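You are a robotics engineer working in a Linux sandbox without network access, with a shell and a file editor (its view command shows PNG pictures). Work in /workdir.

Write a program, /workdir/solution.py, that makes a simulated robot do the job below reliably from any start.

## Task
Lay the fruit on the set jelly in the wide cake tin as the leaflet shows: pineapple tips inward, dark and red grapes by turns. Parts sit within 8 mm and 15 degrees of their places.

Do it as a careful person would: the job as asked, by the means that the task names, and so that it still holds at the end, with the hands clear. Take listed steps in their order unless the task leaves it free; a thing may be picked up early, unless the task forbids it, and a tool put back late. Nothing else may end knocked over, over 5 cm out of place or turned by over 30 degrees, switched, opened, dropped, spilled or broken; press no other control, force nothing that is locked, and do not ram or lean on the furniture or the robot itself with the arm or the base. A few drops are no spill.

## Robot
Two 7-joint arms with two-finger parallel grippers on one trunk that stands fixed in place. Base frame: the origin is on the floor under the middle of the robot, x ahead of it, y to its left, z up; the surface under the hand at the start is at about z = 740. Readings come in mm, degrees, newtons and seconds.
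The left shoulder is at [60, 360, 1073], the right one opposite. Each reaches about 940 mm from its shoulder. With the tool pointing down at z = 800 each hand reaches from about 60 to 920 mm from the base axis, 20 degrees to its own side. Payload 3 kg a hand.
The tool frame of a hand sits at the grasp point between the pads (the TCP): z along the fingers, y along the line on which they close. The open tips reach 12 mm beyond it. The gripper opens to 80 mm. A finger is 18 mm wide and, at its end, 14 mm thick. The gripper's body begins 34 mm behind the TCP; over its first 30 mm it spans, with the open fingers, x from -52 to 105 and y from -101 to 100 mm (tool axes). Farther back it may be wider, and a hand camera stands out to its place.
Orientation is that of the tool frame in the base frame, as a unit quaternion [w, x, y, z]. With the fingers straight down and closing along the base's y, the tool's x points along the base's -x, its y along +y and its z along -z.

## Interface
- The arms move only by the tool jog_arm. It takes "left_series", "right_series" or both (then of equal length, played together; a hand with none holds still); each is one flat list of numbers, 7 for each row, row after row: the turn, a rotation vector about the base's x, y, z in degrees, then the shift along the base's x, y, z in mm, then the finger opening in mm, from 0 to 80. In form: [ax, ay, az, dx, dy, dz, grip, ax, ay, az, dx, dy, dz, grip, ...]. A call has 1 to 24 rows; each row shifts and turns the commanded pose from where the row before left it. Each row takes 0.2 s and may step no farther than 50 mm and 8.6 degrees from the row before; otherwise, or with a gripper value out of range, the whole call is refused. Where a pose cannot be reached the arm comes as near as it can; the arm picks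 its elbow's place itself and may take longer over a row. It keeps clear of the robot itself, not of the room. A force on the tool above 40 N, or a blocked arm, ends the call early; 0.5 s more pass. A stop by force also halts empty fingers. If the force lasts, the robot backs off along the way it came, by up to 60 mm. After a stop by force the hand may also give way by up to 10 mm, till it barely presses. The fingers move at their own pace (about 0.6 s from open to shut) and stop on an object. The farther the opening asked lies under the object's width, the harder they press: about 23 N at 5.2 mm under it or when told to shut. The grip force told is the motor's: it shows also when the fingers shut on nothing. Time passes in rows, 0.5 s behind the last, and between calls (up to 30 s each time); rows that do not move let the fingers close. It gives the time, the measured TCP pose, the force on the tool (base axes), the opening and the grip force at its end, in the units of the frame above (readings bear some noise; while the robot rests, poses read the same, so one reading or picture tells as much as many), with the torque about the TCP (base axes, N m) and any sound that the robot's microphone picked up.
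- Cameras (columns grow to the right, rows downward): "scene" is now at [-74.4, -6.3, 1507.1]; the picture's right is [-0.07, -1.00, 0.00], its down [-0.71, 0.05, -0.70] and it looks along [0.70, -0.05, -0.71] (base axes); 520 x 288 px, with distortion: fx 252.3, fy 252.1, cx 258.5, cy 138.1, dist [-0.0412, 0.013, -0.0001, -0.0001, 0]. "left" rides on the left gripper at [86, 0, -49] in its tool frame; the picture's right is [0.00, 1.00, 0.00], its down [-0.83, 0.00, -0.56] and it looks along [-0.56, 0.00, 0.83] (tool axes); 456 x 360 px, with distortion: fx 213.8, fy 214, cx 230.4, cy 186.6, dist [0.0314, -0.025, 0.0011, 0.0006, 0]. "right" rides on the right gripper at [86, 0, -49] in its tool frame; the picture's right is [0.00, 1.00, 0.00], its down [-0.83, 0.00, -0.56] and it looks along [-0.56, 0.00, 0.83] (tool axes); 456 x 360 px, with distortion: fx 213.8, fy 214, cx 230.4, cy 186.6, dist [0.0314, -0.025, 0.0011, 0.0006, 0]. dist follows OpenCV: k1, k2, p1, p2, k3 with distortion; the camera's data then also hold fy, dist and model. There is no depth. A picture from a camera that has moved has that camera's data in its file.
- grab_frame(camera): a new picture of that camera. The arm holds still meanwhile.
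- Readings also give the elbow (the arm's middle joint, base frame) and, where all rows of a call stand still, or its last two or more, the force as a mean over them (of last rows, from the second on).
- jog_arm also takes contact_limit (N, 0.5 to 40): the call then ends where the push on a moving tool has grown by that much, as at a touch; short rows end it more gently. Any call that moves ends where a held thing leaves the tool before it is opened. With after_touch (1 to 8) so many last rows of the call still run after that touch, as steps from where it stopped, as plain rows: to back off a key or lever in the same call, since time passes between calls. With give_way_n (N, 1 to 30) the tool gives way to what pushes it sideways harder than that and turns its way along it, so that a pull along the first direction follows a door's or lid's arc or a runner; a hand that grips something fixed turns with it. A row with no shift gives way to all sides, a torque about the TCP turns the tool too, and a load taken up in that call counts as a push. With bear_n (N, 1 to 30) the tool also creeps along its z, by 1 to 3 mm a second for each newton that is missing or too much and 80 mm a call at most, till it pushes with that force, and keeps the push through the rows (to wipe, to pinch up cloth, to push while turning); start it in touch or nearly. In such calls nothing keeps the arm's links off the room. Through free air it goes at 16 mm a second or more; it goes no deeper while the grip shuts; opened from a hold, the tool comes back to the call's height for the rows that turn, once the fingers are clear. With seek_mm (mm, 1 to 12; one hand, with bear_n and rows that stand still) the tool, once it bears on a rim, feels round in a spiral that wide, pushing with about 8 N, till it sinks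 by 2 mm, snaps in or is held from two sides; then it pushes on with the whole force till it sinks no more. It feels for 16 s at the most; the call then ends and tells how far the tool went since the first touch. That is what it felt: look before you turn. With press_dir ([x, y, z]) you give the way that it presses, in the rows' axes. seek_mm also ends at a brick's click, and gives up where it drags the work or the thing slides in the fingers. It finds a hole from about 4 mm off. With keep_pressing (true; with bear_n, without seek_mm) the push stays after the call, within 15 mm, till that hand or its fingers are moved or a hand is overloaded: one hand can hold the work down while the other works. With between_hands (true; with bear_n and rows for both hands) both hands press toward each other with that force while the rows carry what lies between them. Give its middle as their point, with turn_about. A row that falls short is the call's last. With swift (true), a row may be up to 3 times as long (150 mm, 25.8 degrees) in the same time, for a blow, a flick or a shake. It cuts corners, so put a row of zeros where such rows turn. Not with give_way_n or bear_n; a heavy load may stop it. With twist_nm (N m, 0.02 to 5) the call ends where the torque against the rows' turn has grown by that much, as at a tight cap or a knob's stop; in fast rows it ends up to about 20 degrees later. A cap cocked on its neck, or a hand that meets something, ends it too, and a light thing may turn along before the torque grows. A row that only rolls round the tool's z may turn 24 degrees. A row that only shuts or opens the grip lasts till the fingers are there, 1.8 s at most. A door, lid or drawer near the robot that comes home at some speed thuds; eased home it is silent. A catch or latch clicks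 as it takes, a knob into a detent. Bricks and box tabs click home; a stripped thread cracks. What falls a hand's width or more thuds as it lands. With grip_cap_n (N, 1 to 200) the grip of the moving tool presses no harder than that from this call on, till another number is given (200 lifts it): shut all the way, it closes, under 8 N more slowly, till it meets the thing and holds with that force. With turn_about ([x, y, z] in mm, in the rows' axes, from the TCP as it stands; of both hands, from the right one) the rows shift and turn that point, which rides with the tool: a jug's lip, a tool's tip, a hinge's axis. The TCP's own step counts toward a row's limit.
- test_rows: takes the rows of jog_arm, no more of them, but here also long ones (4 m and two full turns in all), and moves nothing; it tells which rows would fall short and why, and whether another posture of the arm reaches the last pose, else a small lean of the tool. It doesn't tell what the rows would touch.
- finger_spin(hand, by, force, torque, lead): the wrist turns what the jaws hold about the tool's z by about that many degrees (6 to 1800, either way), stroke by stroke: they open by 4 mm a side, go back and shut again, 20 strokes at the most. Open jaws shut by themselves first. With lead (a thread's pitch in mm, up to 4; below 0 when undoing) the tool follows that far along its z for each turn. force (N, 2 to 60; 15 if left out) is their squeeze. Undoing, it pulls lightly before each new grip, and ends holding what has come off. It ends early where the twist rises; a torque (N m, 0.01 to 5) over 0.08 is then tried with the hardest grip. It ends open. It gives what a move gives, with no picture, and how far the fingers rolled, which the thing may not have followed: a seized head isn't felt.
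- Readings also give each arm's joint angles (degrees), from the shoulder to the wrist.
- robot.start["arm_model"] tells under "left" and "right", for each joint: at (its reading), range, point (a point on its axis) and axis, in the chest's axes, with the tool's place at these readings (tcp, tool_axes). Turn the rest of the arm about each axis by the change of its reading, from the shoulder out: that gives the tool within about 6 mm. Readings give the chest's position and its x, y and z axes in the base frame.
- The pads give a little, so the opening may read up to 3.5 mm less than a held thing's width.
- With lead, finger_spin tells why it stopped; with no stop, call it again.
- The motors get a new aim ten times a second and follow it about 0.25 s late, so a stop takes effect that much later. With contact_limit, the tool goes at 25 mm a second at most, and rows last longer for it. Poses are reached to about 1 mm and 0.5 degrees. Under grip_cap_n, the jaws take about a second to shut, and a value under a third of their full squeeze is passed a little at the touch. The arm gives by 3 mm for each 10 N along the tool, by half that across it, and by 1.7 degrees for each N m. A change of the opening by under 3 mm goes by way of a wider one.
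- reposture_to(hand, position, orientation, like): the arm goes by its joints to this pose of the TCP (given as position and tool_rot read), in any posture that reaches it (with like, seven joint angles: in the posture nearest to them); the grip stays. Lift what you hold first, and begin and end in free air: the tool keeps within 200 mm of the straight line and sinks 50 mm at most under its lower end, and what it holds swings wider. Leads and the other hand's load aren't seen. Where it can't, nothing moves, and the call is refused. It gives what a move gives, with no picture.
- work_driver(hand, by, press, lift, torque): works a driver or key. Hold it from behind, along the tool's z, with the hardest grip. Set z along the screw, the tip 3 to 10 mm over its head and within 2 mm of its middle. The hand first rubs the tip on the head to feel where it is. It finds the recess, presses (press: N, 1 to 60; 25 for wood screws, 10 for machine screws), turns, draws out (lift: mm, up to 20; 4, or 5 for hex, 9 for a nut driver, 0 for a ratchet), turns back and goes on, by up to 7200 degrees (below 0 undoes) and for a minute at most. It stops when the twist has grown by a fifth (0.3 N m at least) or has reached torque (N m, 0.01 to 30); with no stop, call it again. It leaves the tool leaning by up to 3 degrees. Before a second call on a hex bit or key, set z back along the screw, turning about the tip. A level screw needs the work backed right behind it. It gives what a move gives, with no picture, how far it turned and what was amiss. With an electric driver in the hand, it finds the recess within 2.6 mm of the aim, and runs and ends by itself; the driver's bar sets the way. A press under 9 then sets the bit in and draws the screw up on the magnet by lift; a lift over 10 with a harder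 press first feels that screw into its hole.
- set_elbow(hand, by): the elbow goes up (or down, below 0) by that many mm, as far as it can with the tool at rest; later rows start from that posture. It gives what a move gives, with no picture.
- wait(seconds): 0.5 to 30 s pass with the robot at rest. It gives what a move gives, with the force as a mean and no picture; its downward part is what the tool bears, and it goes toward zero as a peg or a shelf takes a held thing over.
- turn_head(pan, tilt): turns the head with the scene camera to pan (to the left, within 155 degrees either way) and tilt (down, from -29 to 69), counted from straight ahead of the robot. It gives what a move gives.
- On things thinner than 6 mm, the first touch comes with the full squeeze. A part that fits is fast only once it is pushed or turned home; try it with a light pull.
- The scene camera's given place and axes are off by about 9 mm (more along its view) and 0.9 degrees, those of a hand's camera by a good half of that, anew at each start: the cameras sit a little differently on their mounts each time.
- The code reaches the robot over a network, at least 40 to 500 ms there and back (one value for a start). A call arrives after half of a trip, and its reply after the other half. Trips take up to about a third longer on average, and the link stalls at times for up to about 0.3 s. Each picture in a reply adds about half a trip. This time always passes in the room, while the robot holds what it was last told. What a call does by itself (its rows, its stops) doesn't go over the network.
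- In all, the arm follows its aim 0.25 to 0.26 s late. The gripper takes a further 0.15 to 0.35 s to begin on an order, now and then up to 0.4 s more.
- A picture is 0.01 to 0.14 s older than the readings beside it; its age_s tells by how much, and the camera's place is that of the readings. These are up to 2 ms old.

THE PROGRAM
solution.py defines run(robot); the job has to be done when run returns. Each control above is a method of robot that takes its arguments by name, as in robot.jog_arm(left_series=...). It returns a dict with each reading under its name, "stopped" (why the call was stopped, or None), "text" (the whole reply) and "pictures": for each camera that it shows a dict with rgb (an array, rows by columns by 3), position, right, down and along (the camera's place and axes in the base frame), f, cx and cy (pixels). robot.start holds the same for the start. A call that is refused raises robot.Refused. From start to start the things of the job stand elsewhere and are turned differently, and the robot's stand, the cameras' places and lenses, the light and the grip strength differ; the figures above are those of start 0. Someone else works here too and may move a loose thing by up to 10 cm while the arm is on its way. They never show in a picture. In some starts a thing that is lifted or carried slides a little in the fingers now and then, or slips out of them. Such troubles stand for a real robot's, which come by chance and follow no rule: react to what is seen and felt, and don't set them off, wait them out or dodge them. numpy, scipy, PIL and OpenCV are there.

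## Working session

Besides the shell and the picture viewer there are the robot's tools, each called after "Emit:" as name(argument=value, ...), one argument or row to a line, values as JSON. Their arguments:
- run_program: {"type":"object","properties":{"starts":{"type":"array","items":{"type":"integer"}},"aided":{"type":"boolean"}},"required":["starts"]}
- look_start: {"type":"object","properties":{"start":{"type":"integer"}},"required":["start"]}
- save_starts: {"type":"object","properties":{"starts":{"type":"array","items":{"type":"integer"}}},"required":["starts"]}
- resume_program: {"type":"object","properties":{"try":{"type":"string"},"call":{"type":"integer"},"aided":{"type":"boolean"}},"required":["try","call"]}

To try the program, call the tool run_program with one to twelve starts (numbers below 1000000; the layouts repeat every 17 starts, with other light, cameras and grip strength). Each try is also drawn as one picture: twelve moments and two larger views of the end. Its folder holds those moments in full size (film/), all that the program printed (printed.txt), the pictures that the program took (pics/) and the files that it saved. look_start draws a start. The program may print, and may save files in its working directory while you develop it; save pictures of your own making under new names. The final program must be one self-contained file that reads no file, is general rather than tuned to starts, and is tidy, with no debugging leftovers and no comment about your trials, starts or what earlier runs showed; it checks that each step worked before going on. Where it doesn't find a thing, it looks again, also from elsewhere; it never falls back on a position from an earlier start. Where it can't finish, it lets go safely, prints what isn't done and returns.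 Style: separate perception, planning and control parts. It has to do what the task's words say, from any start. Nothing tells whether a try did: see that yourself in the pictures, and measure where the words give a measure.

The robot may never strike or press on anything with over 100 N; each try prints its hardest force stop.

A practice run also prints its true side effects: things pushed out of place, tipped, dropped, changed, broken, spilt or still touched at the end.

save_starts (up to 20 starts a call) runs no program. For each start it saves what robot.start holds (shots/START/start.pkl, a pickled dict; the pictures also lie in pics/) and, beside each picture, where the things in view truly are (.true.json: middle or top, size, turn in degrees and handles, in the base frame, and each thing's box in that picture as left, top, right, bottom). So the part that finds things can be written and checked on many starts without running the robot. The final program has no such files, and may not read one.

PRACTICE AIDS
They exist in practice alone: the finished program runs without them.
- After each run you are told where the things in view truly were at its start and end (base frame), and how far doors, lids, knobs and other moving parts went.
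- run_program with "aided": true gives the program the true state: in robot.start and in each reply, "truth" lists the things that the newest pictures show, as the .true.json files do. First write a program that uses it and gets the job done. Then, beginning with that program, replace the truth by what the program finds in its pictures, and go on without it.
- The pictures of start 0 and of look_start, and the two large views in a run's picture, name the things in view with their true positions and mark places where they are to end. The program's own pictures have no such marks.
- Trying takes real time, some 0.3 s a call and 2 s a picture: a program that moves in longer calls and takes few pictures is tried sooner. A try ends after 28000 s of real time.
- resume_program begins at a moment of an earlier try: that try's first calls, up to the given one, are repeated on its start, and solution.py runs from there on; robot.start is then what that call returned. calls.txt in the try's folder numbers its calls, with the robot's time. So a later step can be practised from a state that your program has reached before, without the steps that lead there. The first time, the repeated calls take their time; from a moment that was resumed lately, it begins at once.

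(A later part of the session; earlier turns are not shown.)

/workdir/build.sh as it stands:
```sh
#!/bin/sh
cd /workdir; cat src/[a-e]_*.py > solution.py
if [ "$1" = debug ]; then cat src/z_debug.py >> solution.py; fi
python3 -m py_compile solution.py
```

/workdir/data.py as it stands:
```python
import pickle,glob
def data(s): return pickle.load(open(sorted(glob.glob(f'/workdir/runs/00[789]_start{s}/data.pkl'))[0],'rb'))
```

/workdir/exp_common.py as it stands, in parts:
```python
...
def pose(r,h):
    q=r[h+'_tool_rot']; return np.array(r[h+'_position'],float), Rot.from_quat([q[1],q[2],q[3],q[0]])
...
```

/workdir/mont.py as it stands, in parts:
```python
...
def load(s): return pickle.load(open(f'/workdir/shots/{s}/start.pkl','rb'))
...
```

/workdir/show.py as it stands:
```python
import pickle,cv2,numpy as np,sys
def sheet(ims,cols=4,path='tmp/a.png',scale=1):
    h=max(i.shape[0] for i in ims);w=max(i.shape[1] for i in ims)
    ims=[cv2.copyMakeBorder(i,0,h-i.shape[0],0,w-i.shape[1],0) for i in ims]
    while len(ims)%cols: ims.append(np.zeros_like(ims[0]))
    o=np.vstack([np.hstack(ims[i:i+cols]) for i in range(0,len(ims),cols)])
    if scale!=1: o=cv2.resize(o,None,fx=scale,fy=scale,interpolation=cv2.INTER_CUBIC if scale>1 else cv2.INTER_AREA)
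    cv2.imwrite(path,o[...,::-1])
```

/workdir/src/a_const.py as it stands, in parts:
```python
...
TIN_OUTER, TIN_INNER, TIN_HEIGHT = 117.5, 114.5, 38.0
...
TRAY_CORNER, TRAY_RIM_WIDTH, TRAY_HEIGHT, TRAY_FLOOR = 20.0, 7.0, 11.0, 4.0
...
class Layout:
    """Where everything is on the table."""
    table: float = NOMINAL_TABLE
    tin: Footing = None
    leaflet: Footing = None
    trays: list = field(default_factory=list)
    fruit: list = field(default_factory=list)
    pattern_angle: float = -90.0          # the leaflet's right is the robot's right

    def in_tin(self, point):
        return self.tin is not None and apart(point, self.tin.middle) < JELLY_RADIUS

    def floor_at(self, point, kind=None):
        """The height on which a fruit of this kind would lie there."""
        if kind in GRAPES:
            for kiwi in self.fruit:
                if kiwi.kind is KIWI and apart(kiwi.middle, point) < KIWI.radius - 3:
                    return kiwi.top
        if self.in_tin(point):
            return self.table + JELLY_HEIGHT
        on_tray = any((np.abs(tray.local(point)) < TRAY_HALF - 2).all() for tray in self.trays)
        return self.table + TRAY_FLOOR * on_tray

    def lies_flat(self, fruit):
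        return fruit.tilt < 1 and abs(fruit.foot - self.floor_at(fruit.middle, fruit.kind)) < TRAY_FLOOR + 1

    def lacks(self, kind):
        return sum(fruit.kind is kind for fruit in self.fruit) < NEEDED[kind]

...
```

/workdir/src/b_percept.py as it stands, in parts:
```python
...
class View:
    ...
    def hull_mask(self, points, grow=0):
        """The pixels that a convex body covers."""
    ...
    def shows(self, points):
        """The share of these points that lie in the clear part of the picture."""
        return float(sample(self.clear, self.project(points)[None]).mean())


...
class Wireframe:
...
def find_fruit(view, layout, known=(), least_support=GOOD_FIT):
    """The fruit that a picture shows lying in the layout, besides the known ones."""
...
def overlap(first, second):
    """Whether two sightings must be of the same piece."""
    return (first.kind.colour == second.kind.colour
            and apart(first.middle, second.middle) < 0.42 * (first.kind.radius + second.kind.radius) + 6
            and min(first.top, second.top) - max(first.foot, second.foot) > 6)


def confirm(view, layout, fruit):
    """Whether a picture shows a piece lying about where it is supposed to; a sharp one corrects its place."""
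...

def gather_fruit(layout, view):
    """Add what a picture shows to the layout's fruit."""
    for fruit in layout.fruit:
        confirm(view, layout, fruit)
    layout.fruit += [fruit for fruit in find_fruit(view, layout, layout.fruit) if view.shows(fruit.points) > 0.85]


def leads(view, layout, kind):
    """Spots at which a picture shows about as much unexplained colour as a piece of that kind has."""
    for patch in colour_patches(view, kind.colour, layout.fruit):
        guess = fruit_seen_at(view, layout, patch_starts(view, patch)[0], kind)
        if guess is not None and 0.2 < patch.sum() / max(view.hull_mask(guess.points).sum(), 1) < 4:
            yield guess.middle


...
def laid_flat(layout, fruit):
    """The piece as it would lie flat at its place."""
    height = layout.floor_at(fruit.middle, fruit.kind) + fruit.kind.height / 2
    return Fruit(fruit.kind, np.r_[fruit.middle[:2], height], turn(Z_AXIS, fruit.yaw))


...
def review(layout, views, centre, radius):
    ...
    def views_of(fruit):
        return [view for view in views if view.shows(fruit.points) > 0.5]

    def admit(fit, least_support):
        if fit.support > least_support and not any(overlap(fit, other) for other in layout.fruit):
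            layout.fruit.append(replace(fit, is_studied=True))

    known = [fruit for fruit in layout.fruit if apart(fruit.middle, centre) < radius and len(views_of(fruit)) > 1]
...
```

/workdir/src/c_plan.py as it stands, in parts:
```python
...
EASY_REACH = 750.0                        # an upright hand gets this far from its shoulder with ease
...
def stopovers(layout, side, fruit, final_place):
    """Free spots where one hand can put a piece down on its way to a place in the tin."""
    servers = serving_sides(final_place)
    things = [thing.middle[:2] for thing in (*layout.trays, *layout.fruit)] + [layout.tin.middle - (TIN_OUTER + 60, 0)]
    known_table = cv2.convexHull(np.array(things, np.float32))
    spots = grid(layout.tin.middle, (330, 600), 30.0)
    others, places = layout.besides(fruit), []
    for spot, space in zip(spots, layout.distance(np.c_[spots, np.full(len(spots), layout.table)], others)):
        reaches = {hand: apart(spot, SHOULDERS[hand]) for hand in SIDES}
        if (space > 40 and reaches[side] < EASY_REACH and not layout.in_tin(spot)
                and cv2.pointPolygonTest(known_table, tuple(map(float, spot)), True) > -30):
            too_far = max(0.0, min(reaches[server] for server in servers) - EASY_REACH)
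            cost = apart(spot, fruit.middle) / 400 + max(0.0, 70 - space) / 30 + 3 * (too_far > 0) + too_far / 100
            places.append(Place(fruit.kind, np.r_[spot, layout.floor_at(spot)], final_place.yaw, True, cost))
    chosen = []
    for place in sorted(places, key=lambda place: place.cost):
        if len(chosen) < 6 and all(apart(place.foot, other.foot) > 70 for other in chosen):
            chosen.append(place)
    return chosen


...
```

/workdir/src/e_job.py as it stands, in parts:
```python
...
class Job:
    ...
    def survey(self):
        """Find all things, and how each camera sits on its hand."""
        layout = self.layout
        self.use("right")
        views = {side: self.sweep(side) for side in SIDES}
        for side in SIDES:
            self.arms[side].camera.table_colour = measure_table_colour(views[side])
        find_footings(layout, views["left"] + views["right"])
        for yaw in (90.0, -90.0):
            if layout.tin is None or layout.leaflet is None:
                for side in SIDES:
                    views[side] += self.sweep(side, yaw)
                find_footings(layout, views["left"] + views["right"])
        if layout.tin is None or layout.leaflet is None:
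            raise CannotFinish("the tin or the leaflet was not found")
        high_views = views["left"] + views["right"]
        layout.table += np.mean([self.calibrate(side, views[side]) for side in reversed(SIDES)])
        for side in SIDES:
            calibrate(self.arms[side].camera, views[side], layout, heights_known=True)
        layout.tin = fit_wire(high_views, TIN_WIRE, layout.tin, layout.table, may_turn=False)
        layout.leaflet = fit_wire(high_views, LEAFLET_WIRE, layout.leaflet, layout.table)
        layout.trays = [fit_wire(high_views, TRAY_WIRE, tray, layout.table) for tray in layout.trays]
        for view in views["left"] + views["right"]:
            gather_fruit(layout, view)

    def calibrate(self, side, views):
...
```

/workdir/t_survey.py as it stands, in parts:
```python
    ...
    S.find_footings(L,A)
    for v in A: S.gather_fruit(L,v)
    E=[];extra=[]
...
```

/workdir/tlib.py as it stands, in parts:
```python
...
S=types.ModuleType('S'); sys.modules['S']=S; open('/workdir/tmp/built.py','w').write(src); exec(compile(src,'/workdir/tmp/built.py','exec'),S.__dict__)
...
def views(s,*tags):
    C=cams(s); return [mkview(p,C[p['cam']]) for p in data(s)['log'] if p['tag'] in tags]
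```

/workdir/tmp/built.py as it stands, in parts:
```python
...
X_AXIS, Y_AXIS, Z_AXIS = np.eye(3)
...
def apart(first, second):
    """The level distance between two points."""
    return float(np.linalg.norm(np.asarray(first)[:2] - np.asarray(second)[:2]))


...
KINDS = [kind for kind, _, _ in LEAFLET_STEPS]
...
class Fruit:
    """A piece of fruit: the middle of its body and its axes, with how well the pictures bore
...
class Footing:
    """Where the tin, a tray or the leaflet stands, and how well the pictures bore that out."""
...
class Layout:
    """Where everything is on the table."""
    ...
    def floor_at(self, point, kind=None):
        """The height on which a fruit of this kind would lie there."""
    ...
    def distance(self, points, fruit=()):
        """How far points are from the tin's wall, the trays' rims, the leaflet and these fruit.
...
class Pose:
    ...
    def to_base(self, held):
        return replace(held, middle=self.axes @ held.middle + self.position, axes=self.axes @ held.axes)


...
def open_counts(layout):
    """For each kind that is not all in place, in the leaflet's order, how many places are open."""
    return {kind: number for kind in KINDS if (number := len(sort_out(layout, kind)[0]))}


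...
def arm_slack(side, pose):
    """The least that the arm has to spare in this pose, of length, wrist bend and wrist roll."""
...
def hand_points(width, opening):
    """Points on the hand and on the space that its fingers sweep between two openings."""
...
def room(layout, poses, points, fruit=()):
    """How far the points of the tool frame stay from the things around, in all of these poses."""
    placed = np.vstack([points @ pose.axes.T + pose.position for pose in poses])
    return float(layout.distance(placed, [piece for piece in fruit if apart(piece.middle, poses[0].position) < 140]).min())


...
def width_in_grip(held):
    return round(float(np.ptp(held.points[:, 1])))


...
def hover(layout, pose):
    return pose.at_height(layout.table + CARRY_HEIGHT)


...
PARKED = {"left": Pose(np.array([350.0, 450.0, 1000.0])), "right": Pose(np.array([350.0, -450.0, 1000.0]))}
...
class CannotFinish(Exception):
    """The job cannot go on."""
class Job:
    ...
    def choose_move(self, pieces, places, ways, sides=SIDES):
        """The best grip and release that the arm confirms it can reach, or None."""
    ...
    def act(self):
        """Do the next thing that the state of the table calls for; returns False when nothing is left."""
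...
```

View /workdir/tmp/a.png

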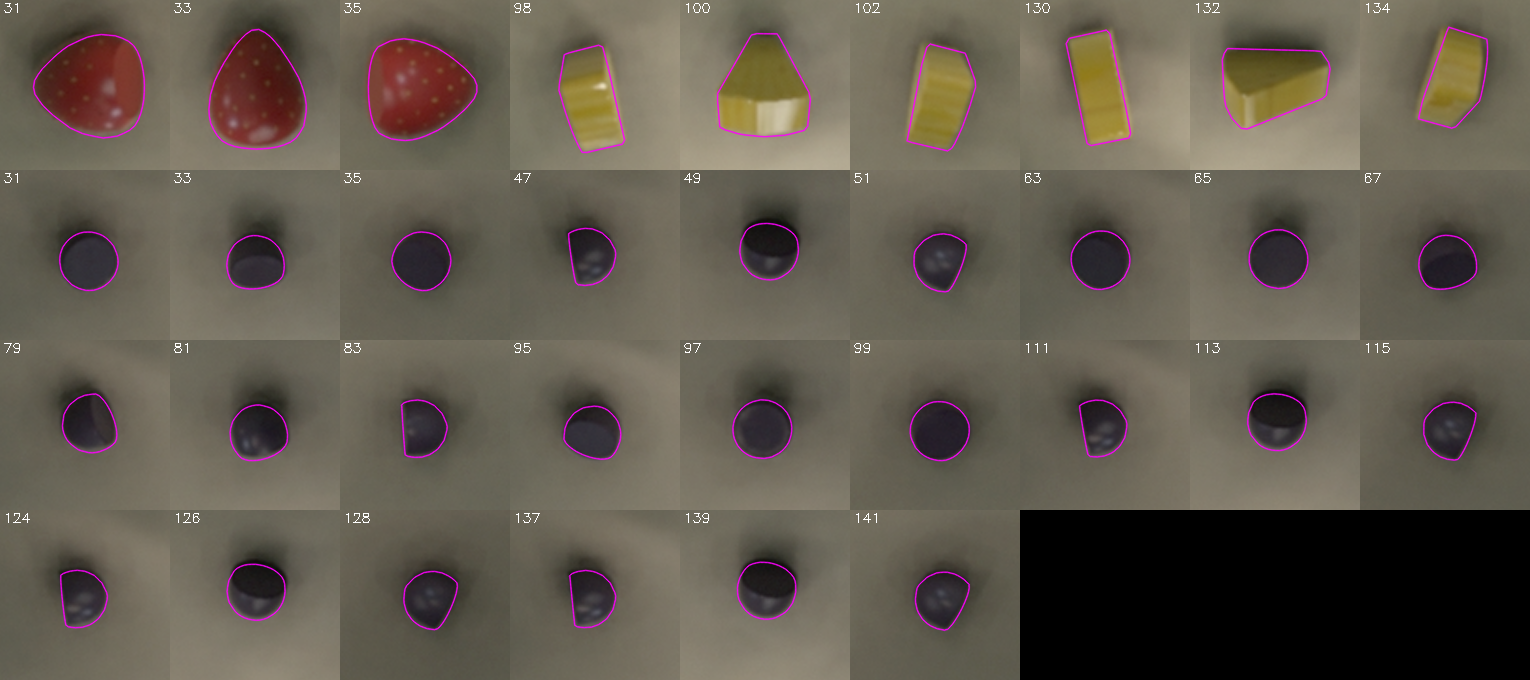

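```bash
cd /workdir; python3 - <<'E'
p='src/b_percept.py'; s=open(p).read()
a='''        if fit.support > least_support and not any(overlap(fit, other) for other in layout.fruit):
            layout.fruit.append(replace(fit, is_studied=True))
'''
b='''        is_borne = fit.foot < layout.floor_at(fit.middle) + 5 or layout.distance(
            np.vstack([fit.points, fit.middle - Z_AXIS * fit.kind.height / 2]), layout.fruit).min() < 9
        if (fit.support > least_support and is_borne and apart(fit.middle, centre) < radius + 10
                and len(views_of(fit)) > 1 and not any(overlap(fit, other) for other in layout.fruit)):
            layout.fruit.append(replace(fit, is_studied=True))
'''
assert a in s; open(p,'w').write(s.replace(a,b))
E
cat > t_plan.py <<'E'
from tlib import *
import time
def lay(s):
    d=pickle.load(open(f'tmp/lay{s}.pkl','rb'))
    return S.Layout(d['table'],S.Footing(**d['tin']),S.Footing(**d['leaflet']),[S.Footing(**t) for t in d['trays']],[S.Fruit(S.KINDS[k],m,a) for k,m,a in d['fruit']])
class FA:
    def __init__(s,side): s.side=side; s.pose=S.PARKED[side]; s.load=None
    def can_follow(s,p): return True
def desc(L,g):
    gap=g.pose.position[2]-g.fruit.foot; p=g.pose
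    r=S.room(L,[p],S.hand_points(S.width_in_grip(g.held),g.opening),[f for f in L.fruit if f is not g.fruit]); sl=S.arm_slack(g.side,p)
    return g.fruit.kind.name[0]+g.side[0].upper()+('*' if g.for_stopover else '')+(f'/{p.lean:.0f}' if p.lean else '')+(f'b{p.bank:.0f}' if p.bank else '')+(f'o{g.opening:.0f}' if g.opening in(60,80) else '')+(f'^{gap:.0f}' if gap>15 and not p.lean else '')+(f'[{r:.1f},{sl:.0f}]' if r<3 or sl<8 else '')
class J(S.Job):
    def __init__(j,L):
        j.layout=L; j.arms={h:FA(h) for h in S.SIDES}; j.arm=j.arms['left']; j.stopovers_in_a_row=0; j.failed_grips=[]; j.inspected_with=None; j.out=[]
    def park(j): j.arm.pose=S.PARKED[j.arm.side]
    def inspect_tin(j): j.inspected_with=list(S.open_counts(j.layout))
    def approach(j,g,places,ways):
        j.arm.pose=S.hover(j.layout,g.pose); return j.choose_move([g.fruit],places,ways,[g.side])
    def search(j,k): raise S.CannotFinish('lost')
    def carry(j,g,r):
        L=j.layout; j.out.append(desc(L,g)); f=r.pose.to_base(g.held); L.fruit.remove(g.fruit)
        if g.fruit.tilt>1: j.out[-1]+=f'(t{g.fruit.tilt:.0f}>{f.tilt:.0f}@{r.pose.lean:.0f})'
        if f.tilt<45: f=S.laid_flat(L,f)
        else: f.middle=f.middle+S.Z_AXIS*(L.floor_at(f.middle)-f.foot)
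        L.fruit.append(f); j.arm.pose=S.hover(L,r.pose); return f
    def go(j,n=60):
        try:
            for _ in range(n):
                if not j.act(): break
            else: j.out.append('LOOP')
        except S.CannotFinish as e: j.out.append(f'STUCK {e}')
        return j.out
if __name__=='__main__':
  for s in map(int,sys.argv[1:]):
    t0=time.time(); out=J(lay(s)).go()
    print(s,len(out),' '.join(out),'t%.0f'%(time.time()-t0),flush=True)
E
export OMP_NUM_THREADS=1; (python3 t_survey.py 1 2 3 4 6 7 8 > tmp/s1.txt 2>&1 &  python3 t_survey.py 9 10 11 12 13 14 15 16 > tmp/s2.txt 2>&1; wait); cat tmp/s1.txt tmp/s2.txt; ls tmp/lay*
```

```text
1 [0.3 0.3] table 740.3 2 [1, 6, 6, 3, 3] maxerr [1.5 0.3 3.2] tin [-0.6  0. ] [0.7 0.6] [('red', 785, -263, 0.98)] t34
2 [-0.6  0.5] table 739.9 2 [1, 6, 6, 3, 3] maxerr [3.5 0.1 1.3] tin [-0.3 -1.3] [ 1.1 -1. ] [] t35
3 [-1.4 -0.2] table 739.2 2 [1, 6, 6, 3, 3] maxerr [4.  0.8 4.8] tin [-1.1  0.7] [0.3 0.4] [] t32
4 [-0.4 -0.1] table 739.8 2 [1, 6, 6, 3, 3] maxerr [3.8 0.2 2.5] tin [-0.7  0.6] [0.3 0.3] [] t34
6 [-0.6  0.4] table 739.9 2 [1, 6, 6, 3, 3] maxerr [3.9 0.1 6.9] tin [-1.3  1.3] [0.7 0.6] [] t35
7 [0.4 0.3] table 740.4 2 [1, 6, 6, 3, 3] maxerr [2.  0.4 1.7] tin [-2.4  1. ] [-1.  0.] [] t38
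8 [-0.6  0.2] table 739.8 2 [1, 6, 6, 3, 3] maxerr [1.6 0.2 1.6] tin [-2.7 -0.6] [-1.  -0.3] [] t37
9 [1.3 0.3] table 740.8 2 [1, 6, 6, 3, 3] maxerr [2.3 0.8 3.5] tin [-1.   0.3] [0.3 0. ] [] t35
10 [-1.2 -0.4] table 739.2 2 [1, 6, 6, 3, 3] maxerr [2.9 0.8 4.3] tin [-0.3 -1. ] [ 0.7 -0.7] [] t32
11 [-1.  0.] table 739.5 2 [1, 6, 6, 3, 4] maxerr [3.3 0.5 2.6] tin [-0.8 -0.4] [-0.1 -0.1] [('red', 726, -658, 0.55)] t34
12 [0.  0.7] table 740.4 2 [1, 6, 6, 3, 3] maxerr [1.6 0.4 5.6] tin [-2.  -0.3] [0. 0.] [] t33
13 [0.7 0.6] table 740.6 2 [1, 6, 6, 3, 3] maxerr [2.  0.6 5.3] tin [0.3 0. ] [0.6 0.4] [] t36
14 [-1.4  0.1] table 739.3 2 [1, 6, 6, 3, 3] maxerr [2.5 0.7 2.4] tin [ 0.  -0.6] [ 0.7 -0.3] [] t36
15 [ 0.  -0.3] table 739.9 2 [1, 6, 6, 3, 3] maxerr [2.1 0.1 1.4] tin [-2.  -0.7] [-0.3  0. ] [] t35
16 [0.7 0.3] table 740.5 2 [1, 6, 6, 3, 3] maxerr [2.9 0.5 1.7] tin [-0.3  0.7] [0.4 1. ] [] t33
tmp/lay0.pkl
tmp/lay1.pkl
tmp/lay10.pkl
tmp/lay11.pkl
tmp/lay12.pkl
tmp/lay13.pkl
tmp/lay14.pkl
tmp/lay15.pkl
tmp/lay16.pkl
tmp/lay2.pkl
tmp/lay3.pkl
tmp/lay4.pkl
tmp/lay5.pkl
tmp/lay6.pkl
tmp/lay7.pkl
tmp/lay8.pkl
tmp/lay9.pkl
```

```bash
cd /workdir; python3 - <<'E'
def edit(p,*pairs):
    s=open(p).read()
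    for a,b in pairs:
        assert s.count(a)==1,(p,s.count(a),a)
        s=s.replace(a,b)
    open(p,'w').write(s)
edit('src/a_const.py',('''    pattern_angle: float = -90.0          # the leaflet's right is the robot's right
''','''    pattern_angle: float = -90.0          # the leaflet's right is the robot's right
    work_area: np.ndarray = None          # the outline round all that lay on the table at first

    def mark_work_area(self):
        things = [thing.middle[:2] for thing in (self.tin, *self.trays, *self.fruit)]
        self.work_area = cv2.convexHull(np.array(things + [self.tin.middle - (TIN_OUTER + 60, 0)], np.float32))

    def beyond_work_area(self, point):
        return -cv2.pointPolygonTest(self.work_area, (float(point[0]), float(point[1])), True)
'''))
edit('src/b_percept.py',('''def gather_fruit(layout, view):
    """Add what a picture shows to the layout's fruit."""
    for fruit in layout.fruit:
        confirm(view, layout, fruit)
    layout.fruit += [fruit for fruit in find_fruit(view, layout, layout.fruit) if view.shows(fruit.points) > 0.85]
''','''def gather_fruit(layout, views):
    """Fill the layout with the fruit that the pictures show best, as many as the leaflet needs."""
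    found = []
    for view in views:
        for fruit in found:
            confirm(view, layout, fruit)
        found += [fruit for fruit in find_fruit(view, layout, found) if view.shows(fruit.points) > 0.85]
    for fruit in sorted(found, key=lambda fruit: -fruit.support):
        if layout.lacks(fruit.kind):
            layout.fruit.append(fruit)
'''),('''        if guess is not None and 0.2 < patch.sum() / max(view.hull_mask(guess.points).sum(), 1) < 4:
''','''        if (guess is not None and layout.beyond_work_area(guess.middle) < 160
                and 0.2 < patch.sum() / max(view.hull_mask(guess.points).sum(), 1) < 4):
'''))
edit('src/c_plan.py',('''    things = [thing.middle[:2] for thing in (*layout.trays, *layout.fruit)] + [layout.tin.middle - (TIN_OUTER + 60, 0)]
    known_table = cv2.convexHull(np.array(things, np.float32))
''',''),('''        if (space > 40 and reaches[side] < EASY_REACH and not layout.in_tin(spot)
                and cv2.pointPolygonTest(known_table, tuple(map(float, spot)), True) > -30):
''','''        if space > 40 and reaches[side] < EASY_REACH and not layout.in_tin(spot) and layout.beyond_work_area(spot) < 10:
'''))
edit('src/e_job.py',('''        for view in views["left"] + views["right"]:
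            gather_fruit(layout, view)
''','''        gather_fruit(layout, views["left"] + views["right"])
        layout.mark_work_area()
'''))
edit('t_survey.py',('for v in A: S.gather_fruit(L,v)','S.gather_fruit(L,A)'))
edit('t_plan.py',("    return S.Layout(d['table']","    L=S.Layout(d['table']"),("for k,m,a in d['fruit']])\n","for k,m,a in d['fruit'] if m[1]>-640]); L.trays=L.trays[:2]; L.mark_work_area(); return L\n"))
E
export OMP_NUM_THREADS=1; (python3 t_plan.py 0 1 2 3 4 5 6 7 8 > tmp/s1.txt 2>&1 &  python3 t_plan.py 9 10 11 12 13 14 15 16 > tmp/s2.txt 2>&1; wait); cat tmp/s1.txt tmp/s2.txt
```

```text
Traceback (most recent call last):
  File "/workdir/t_plan.py", line 36, in <module>
    t0=time.time(); out=J(lay(s)).go()
                        ~~~~~~~~~~~~^^
  File "/workdir/t_plan.py", line 30, in go
    if not j.act(): break
           ~~~~~^^
  File "/workdir/tmp/built.py", line 1800, in act
    self.move_one(sort_out(layout, to_lay[0])[1], is_due=True)
    ~~~~~~~~~~~~~^^^^^^^^^^^^^^^^^^^^^^^^^^^^^^^^^^^^^^^^^^^^^
  File "/workdir/tmp/built.py", line 1661, in move_one
    ways = [False] * is_due + [True] * may_stop_over
                              ~~~~~~~^~~~~~~~~~~~~~~
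TypeError: can't multiply sequence by non-int of type 'numpy.bool'
Traceback (most recent call last):
  File "/workdir/t_plan.py", line 36, in <module>
    t0=time.time(); out=J(lay(s)).go()
                        ~~~~~~~~~~~~^^
  File "/workdir/t_plan.py", line 30, in go
    if not j.act(): break
           ~~~~~^^
  File "/workdir/tmp/built.py", line 1800, in act
    self.move_one(sort_out(layout, to_lay[0])[1], is_due=True)
    ~~~~~~~~~~~~~^^^^^^^^^^^^^^^^^^^^^^^^^^^^^^^^^^^^^^^^^^^^^
  File "/workdir/tmp/built.py", line 1661, in move_one
    ways = [False] * is_due + [True] * may_stop_over
                              ~~~~~~~^~~~~~~~~~~~~~~
TypeError: can't multiply sequence by non-int of type 'numpy.bool'
```

```bash
cd /workdir; cat > ed.py <<'E'
def edit(p,*pairs):
    s=open(p).read()
    for a,b in pairs:
        assert s.count(a)==1,(p,s.count(a),a)
        s=s.replace(a,b)
    open(p,'w').write(s)
def between(p,a,b,new):
    s=open(p).read(); i=s.index(a); j=s.index(b,i) if b else len(s); open(p,'w').write(s[:i]+new+s[j:])
E
python3 - <<'E'
from ed import *
edit('src/a_const.py',("        return fruit.tilt < 1 and abs(fruit.foot - self.floor_at(fruit.middle, fruit.kind)) < TRAY_FLOOR + 1","        return bool(fruit.tilt < 1 and abs(fruit.foot - self.floor_at(fruit.middle, fruit.kind)) < TRAY_FLOOR + 1)"))
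E
export OMP_NUM_THREADS=1; (python3 t_plan.py 0 1 2 3 4 5 6 7 8 > tmp/s1.txt 2>&1 &  python3 t_plan.py 9 10 11 12 13 14 15 16 > tmp/s2.txt 2>&1; wait); cat tmp/s1.txt tmp/s2.txt
```

```text
0 19 sL/30[14.5,2] pL pL pL pL pL pL/-12 kL kR kR kR kR kR/30 dL dL^21 dL/20 rL rR rR/-12 t8
1 20 sL/20 pL pL pL pL pL pL/10[2.7,43] kL kL kL kR kR kR^21 dL dL dL*/45 dL rL rL rR/10 t8
2 20 sL pL pL pL pL pL pL kL kL kL kR kR kR/30 dR dR dL*/45 dL rL rR rR t9
3 19 sL pL pL pL pL pL pL kL kL kL kL kL kL/-12 dL dL dL/30[8.5,0] rL rL rR/30 t9
4 19 sL pL pL pL/10 pL/10 pL/10 pL^21 kL kL kL kR kR/10 kR/-12 dL dL dL/-12 rL rR/20 rR/10 t7
5 21 sL/-12 pL pL pL pL pL/10 pL*/45 pL kL kL kL kR kR/20 kR*o80 kL dL dL dL rL rL/-12 rR/20 t11
6 20 sL pL pL pL/10 pL/10 pL^21 pL*/51[0.9,10] pL kL kL kR kR kR^21 kR^21 dR dL dL rL rL rR t13
7 19 sL/-12 pL pL pL pL pL/10 pL^21 kL kR kR kR kR^21 kR^21 dL dL/-12 dL/-12 rL rL rR t8
8 20 sL/20 pL pL pL pL pL/-12 pL^21 kL kL kR kR kR kR*/51b-7o80 kR dL dL dL rL rL rR t9
9 20 sL/-12 pL pL pL pL pL pL/30 kL kL kL kR kR^21 kR*/45 kR dL dL dL rL rR rR t8
10 21 sL^21 pL pL pL pL/10 pL*o60 pL pL*/45o60 pL kL kL kL kL kL kR/-12 dL dL/30 dL/30[51.2,4] rL rR rL/-12 t14
11 20 sL pL pL pL pL/10 pL/20 pL^21 kL kL kL kR kR kR*o80 kL dL dL dL rL rR rR t6
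12 21 sL pL pL pL pL/10 pL*o80 pL pL*/30o60 pL kL kL kR kR kR/30 kL^21 dL dL dL/30 rL rL rR t10
13 19 sL/30 pL pL pL pL/-12 pL/10 pL/10 kL kL kL kL kR/10 kL/30 dL dL dL rL rR/30 rL^21 t7
14 20 sL*/38o80 sL pL pL pL pL pL/-12 pL/30 kL kL kL kL kR kR/30 dL dL dL/-12 rR rR rR^21 t11
15 21 sL pL pL pL pL pL^21 pL*/45o60 pL kL kL kL kR kL/-12 kR* kL dL dL dL rL rR/-12 rR/30 t9
16 20 sL pL pL pL pL pL/10 pL/-12 kL kL kL kL kL/-12 kR* kL dL dL dL rL rR rR/-12 t5
```

```bash
cd /workdir; ./build.sh debug
```

```text
(no output)
```

Emit:
run_program(
  starts=[13,21,17,24],
  aided=true,
)

```text
start 13: the program ran to its end; ended at 1106 s after 709 calls; force stops 0; side effects: none; picture: runs/020_start13/film.png
truly, at the start (base frame, mm): wide cake tin middle [698.0, 196.0, 759.0], turned -85.0 degrees; pineapple wedge middle [800.0, 654.0, 747.0], turned -142.0 degrees; kiwi round middle [726.0, -6.0, 750.0], turned -79.0 degrees; pineapple wedge middle [623.0, 429.0, 751.0], turned -132.0 degrees; kiwi round middle [637.0, 25.0, 750.0], turned 81.0 degrees; pineapple wedge middle [732.0, 396.0, 751.0], turned 6.0 degrees; kiwi round middle [515.0, 188.0, 746.0], turned 117.0 degrees; pineapple wedge middle [547.0, 586.0, 747.0], turned 17.0 degrees; kiwi round middle [456.0, -151.0, 746.0], turned 130.0 degrees; pineapple wedge middle [745.0, 529.0, 751.0], turned -130.0 degrees; kiwi round middle [687.0, -248.0, 746.0], turned 71.0 degrees; pineapple wedge middle [809.0, 408.0, 751.0], turned -8.0 degrees; kiwi round middle [790.0, -66.0, 750.0], turned -11.0 degrees; dark grape half middle [712.0, 627.0, 748.0], turned 172.0 degrees; red grape half middle [624.0, -164.0, 752.0], turned -28.0 degrees; dark grape half middle [513.0, 361.0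, 748.0], turned -23.0 degrees
truly, at the end (base frame, mm): wide cake tin middle [698.0, 196.0, 759.0], turned -85.0 degrees; pineapple wedge middle [664.0, 262.0, 763.0], turned 120.0 degrees; kiwi round middle [637.0, 232.0, 762.0], turned -89.0 degrees; pineapple wedge middle [625.0, 197.0, 763.0], turned -179.0 degrees; kiwi round middle [637.0, 159.0, 762.0], turned 111.0 degrees; pineapple wedge middle [736.0, 262.0, 763.0], turned 59.0 degrees; kiwi round middle [761.0, 232.0, 762.0], turned 128.0 degrees; pineapple wedge middle [736.0, 131.0, 763.0], turned -60.0 degrees; kiwi round middle [761.0, 160.0, 762.0], turned 140.0 degrees; kiwi round middle [696.0, 124.0, 762.0], turned -109.0 degrees; pineapple wedge middle [773.0, 195.0, 763.0], turned 2.0 degrees; kiwi round middle [698.0, 267.0, 762.0], turned -155.0 degrees; dark grape half middle [521.0, 253.0, 749.0], turned -163.0 degrees; red grape half middle [624.0, -164.0, 752.0], turned -28.0 degrees; red grape half middle [677.0, -84.0, 752.0], turned -176.0 degrees; dark grape half middle [543.0, 424.0, 748.0], turned 128.0 degrees
Looking again: it is not sure how the dark grape half lies.
Looking again: it is not sure how the dark grape half lies.
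Looking again: it is not sure how the dark grape half lies.
Looking again: it is not sure how the dark grape half lies.
Looking again: it is not sure how the dark grape half lies.
Looking again: it is not sure how the dark grape half lies.
Looking again: it is not sure how the dark grape half lies.
Looking again: the right hand fell short.
Looking again: it is not sure how the dark grape half lies.
Looking again: it is not sure how the dark grape half lies.
Looking again: it is not sure how the dark grape half lies.
Looking again: it is not sure how the dark grape half lies.
Looking again: it is not sure how the dark grape half lies.
Looking again: it is not sure how the dark grape half lies.
debug limit
calls 707 time 1104 cpu 73

start 21: the program ran to its end; ended at 112 s after 78 calls; force stops 0; side effects: none; picture: runs/020_start21/film.png
truly, at the start (base frame, mm): wide cake tin middle [640.0, 160.0, 759.0], turned -94.0 degrees; pineapple wedge middle [473.0, 140.0, 747.0], turned -79.0 degrees; kiwi round middle [461.0, -33.0, 746.0], turned -51.0 degrees; pineapple wedge middle [540.0, 353.0, 751.0], turned 80.0 degrees; kiwi round middle [743.0, -30.0, 750.0], turned -122.0 degrees; pineapple wedge middle [555.0, 430.0, 751.0], turned -86.0 degrees; kiwi round middle [785.0, -290.0, 746.0], turned -63.0 degrees; pineapple wedge middle [445.0, 487.0, 747.0], turned 15.0 degrees; kiwi round middle [492.0, -184.0, 746.0], turned 163.0 degrees; pineapple wedge middle [693.0, 492.0, 751.0], turned 175.0 degrees; kiwi round middle [572.0, -78.0, 750.0], turned 24.0 degrees; pineapple wedge middle [595.0, 352.0, 751.0], turned -47.0 degrees; kiwi round middle [676.0, -277.0, 746.0], turned 67.0 degrees; dark grape half middle [427.0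, 340.0, 748.0], turned -105.0 degrees; red grape half middle [604.0, -17.0, 752.0], turned 71.0 degrees; dark grape half middle [735.0, 390.0, 752.0], turned -3.0 degrees
truly, at the end (base frame, mm): wide cake tin middle [640.0, 160.0, 759.0], turned -94.0 degrees; kiwi round middle [461.0, -33.0, 746.0], turned -51.0 degrees; pineapple wedge middle [540.0, 353.0, 751.0], turned 80.0 degrees; kiwi round middle [743.0, -30.0, 750.0], turned -122.0 degrees; pineapple wedge middle [555.0, 430.0, 751.0], turned -86.0 degrees; kiwi round middle [785.0, -290.0, 746.0], turned -63.0 degrees; kiwi round middle [492.0, -184.0, 746.0], turned 163.0 degrees; pineapple wedge middle [693.0, 492.0, 751.0], turned 175.0 degrees; kiwi round middle [572.0, -78.0, 750.0], turned 24.0 degrees; pineapple wedge middle [595.0, 352.0, 751.0], turned -47.0 degrees; kiwi round middle [676.0, -277.0, 746.0], turned 67.0 degrees; red grape half middle [604.0, -17.0, 752.0], turned 71.0 degrees; dark grape half middle [735.0, 390.0, 752.0], turned -3.0 degrees; dark grape half middle [837.0, 422.0, 748.0], turned 79.0 degrees; red grape half middle [625.0, -127.0, 752.0], turned 89.0 degrees; hulled strawberry middle [663.0, 591.0, 759.0], turned 118.0 degrees
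Not finished: the right camera could not be calibrated. Still to lay: 1 x strawberry, 6 x pineapple wedge, 6 x kiwi round, 3 x dark grape half, 3 x red grape half
calls 76 time 112 cpu 12

start 17: the program ran to its end; ended at 1103 s after 696 calls; force stops 0; side effects: none; picture: runs/020_start17/film.png
truly, at the start (base frame, mm): wide cake tin middle [636.0, 98.0, 759.0], turned -6.0 degrees; pineapple wedge middle [750.0, 385.0, 751.0], turned -155.0 degrees; kiwi round middle [720.0, -311.0, 746.0], turned -96.0 degrees; pineapple wedge middle [675.0, 350.0, 751.0], turned -84.0 degrees; kiwi round middle [838.0, -361.0, 746.0], turned 66.0 degrees; pineapple wedge middle [837.0, 376.0, 751.0], turned 42.0 degrees; kiwi round middle [628.0, -345.0, 746.0], turned -127.0 degrees; pineapple wedge middle [523.0, 287.0, 747.0], turned 87.0 degrees; kiwi round middle [825.0, -5.0, 746.0], turned 113.0 degrees; pineapple wedge middle [819.0, 117.0, 747.0], turned -96.0 degrees; kiwi round middle [666.0, -181.0, 750.0], turned -72.0 degrees; pineapple wedge middle [762.0, 533.0, 747.0], turned 23.0 degrees; kiwi round middle [586.0, -212.0, 746.0], turned -131.0 degrees; dark grape half middle [576.0, 313.0, 748.0], turned 6.0 degrees; red grape half middle [838.0, -232.0, 752.0], turned -1.0 degrees; dark grape half middle [880.0, 279.0, 752.0], turned 65.0 degrees
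truly, at the end (base frame, mm): wide cake tin middle [636.0, 98.0, 759.0], turned -6.0 degrees; pineapple wedge middle [598.0, 32.0, 763.0], turned -122.0 degrees; pineapple wedge middle [711.0, 98.0, 763.0], turned -1.0 degrees; kiwi round middle [699.0, 63.0, 762.0], turned -67.0 degrees; pineapple wedge middle [675.0, 31.0, 763.0], turned -59.0 degrees; kiwi round middle [636.0, 28.0, 762.0], turned -145.0 degrees; dark grape half middle [517.0, -50.0, 749.0], turned 161.0 degrees; red grape half middle [838.0, -232.0, 752.0], turned -1.0 degrees; red grape half middle [540.0, -129.0, 748.0], turned 159.0 degrees; steel fruit tray middle [760.0, -165.0, 745.0], turned -90.0 degrees
Looking again: the kiwi round has slipped out.
Looking again: it is not sure how the dark grape half lies.
Looking again: it is not sure how the dark grape half lies.
Looking again: it is not sure how the dark grape half lies.
Looking again: it is not sure how the dark grape half lies.
Looking again: it is not sure how the dark grape half lies.
Looking again: it is not sure how the dark grape half lies.
Looking again: the dark grape half has slipped out.
Looking again: the fingers did not get the dark grape half.
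Looking again: it is not sure how the dark grape half lies.
Looking again: it is not sure how the dark grape half lies.
Looking again: it is not sure how the dark grape half lies.
Looking again: it is not sure how the dark grape half lies.
Looking again: it is not sure how the dark grape half lies.
debug limit
calls 694 time 1103 cpu 74

start 24: the program ran to its end; ended at 1102 s after 671 calls; force stops 0; side effects: none; picture: runs/020_start24/film.png
truly, at the start (base frame, mm): wide cake tin middle [641.0, 58.0, 759.0], turned -92.0 degrees; pineapple wedge middle [670.0, 479.0, 747.0], turned 156.0 degrees; kiwi round middle [575.0, -215.0, 750.0], turned -90.0 degrees; pineapple wedge middle [493.0, 497.0, 747.0], turned -29.0 degrees; kiwi round middle [553.0, -138.0, 750.0], turned 103.0 degrees; pineapple wedge middle [575.0, 515.0, 747.0], turned 62.0 degrees; kiwi round middle [676.0, -233.0, 750.0], turned 109.0 degrees; pineapple wedge middle [551.0, 397.0, 751.0], turned -113.0 degrees; kiwi round middle [408.0, -342.0, 746.0], turned 47.0 degrees; pineapple wedge middle [498.0, 327.0, 747.0], turned -101.0 degrees; kiwi round middle [776.0, -146.0, 750.0], turned 174.0 degrees; pineapple wedge middle [737.0, 296.0, 751.0], turned 87.0 degrees; kiwi round middle [679.0, -139.0, 750.0], turned 150.0 degrees; dark grape half middle [844.0, 378.0, 748.0], turned 96.0 degrees; red grape half middle [484.0, -8.0, 748.0], turned -150.0 degrees; dark grape half middle [613.0, 283.0, 752.0], turned -64.0 degrees
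truly, at the end (base frame, mm): wide cake tin middle [641.0, 59.0, 759.0], turned -93.0 degrees; pineapple wedge middle [568.0, 60.0, 763.0], turned -180.0 degrees; kiwi round middle [638.0, -12.0, 762.0], turned -50.0 degrees; pineapple wedge middle [678.0, -6.0, 763.0], turned -60.0 degrees; kiwi round middle [579.0, 20.0, 762.0], turned 163.0 degrees; pineapple wedge middle [604.0, 124.0, 763.0], turned 119.0 degrees; kiwi round middle [703.0, 21.0, 762.0], turned 106.0 degrees; pineapple wedge middle [604.0, -5.0, 763.0], turned -119.0 degrees; kiwi round middle [703.0, 92.0, 762.0], turned -105.0 degrees; pineapple wedge middle [716.0, 60.0, 763.0], turned -2.0 degrees; kiwi round middle [580.0, 94.0, 762.0], turned 140.0 degrees; dark grape half middle [844.0, 378.0, 748.0], turned 96.0 degrees; red grape half middle [484.0, -8.0, 748.0], turned -150.0 degrees; dark grape half middle [433.0, -92.0, 748.0], turned 62.0 degrees; red grape half middle [422.0, -178.0, 748.0], turned -63.0 degrees; dark grape half middle [736.0, 235.0, 752.0], turned 160.0 degrees
Looking again: the pineapple wedge does not show as expected.
Looking again: the pineapple wedge does not show as expected.
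Looking again: the pineapple wedge does not show as expected.
Looking again: it is not sure how the dark grape half lies.
Looking again: it is not sure how the dark grape half lies.
Looking again: it is not sure how the dark grape half lies.
Looking again: it is not sure how the dark grape half lies.
Looking again: it is not sure how the dark grape half lies.
Looking again: it is not sure how the dark grape half lies.
Looking again: it is not sure how the dark grape half lies.
Looking again: it is not sure how the dark grape half lies.
Looking again: it is not sure how the dark grape half lies.
debug limit
calls 669 time 1101 cpu 70
```

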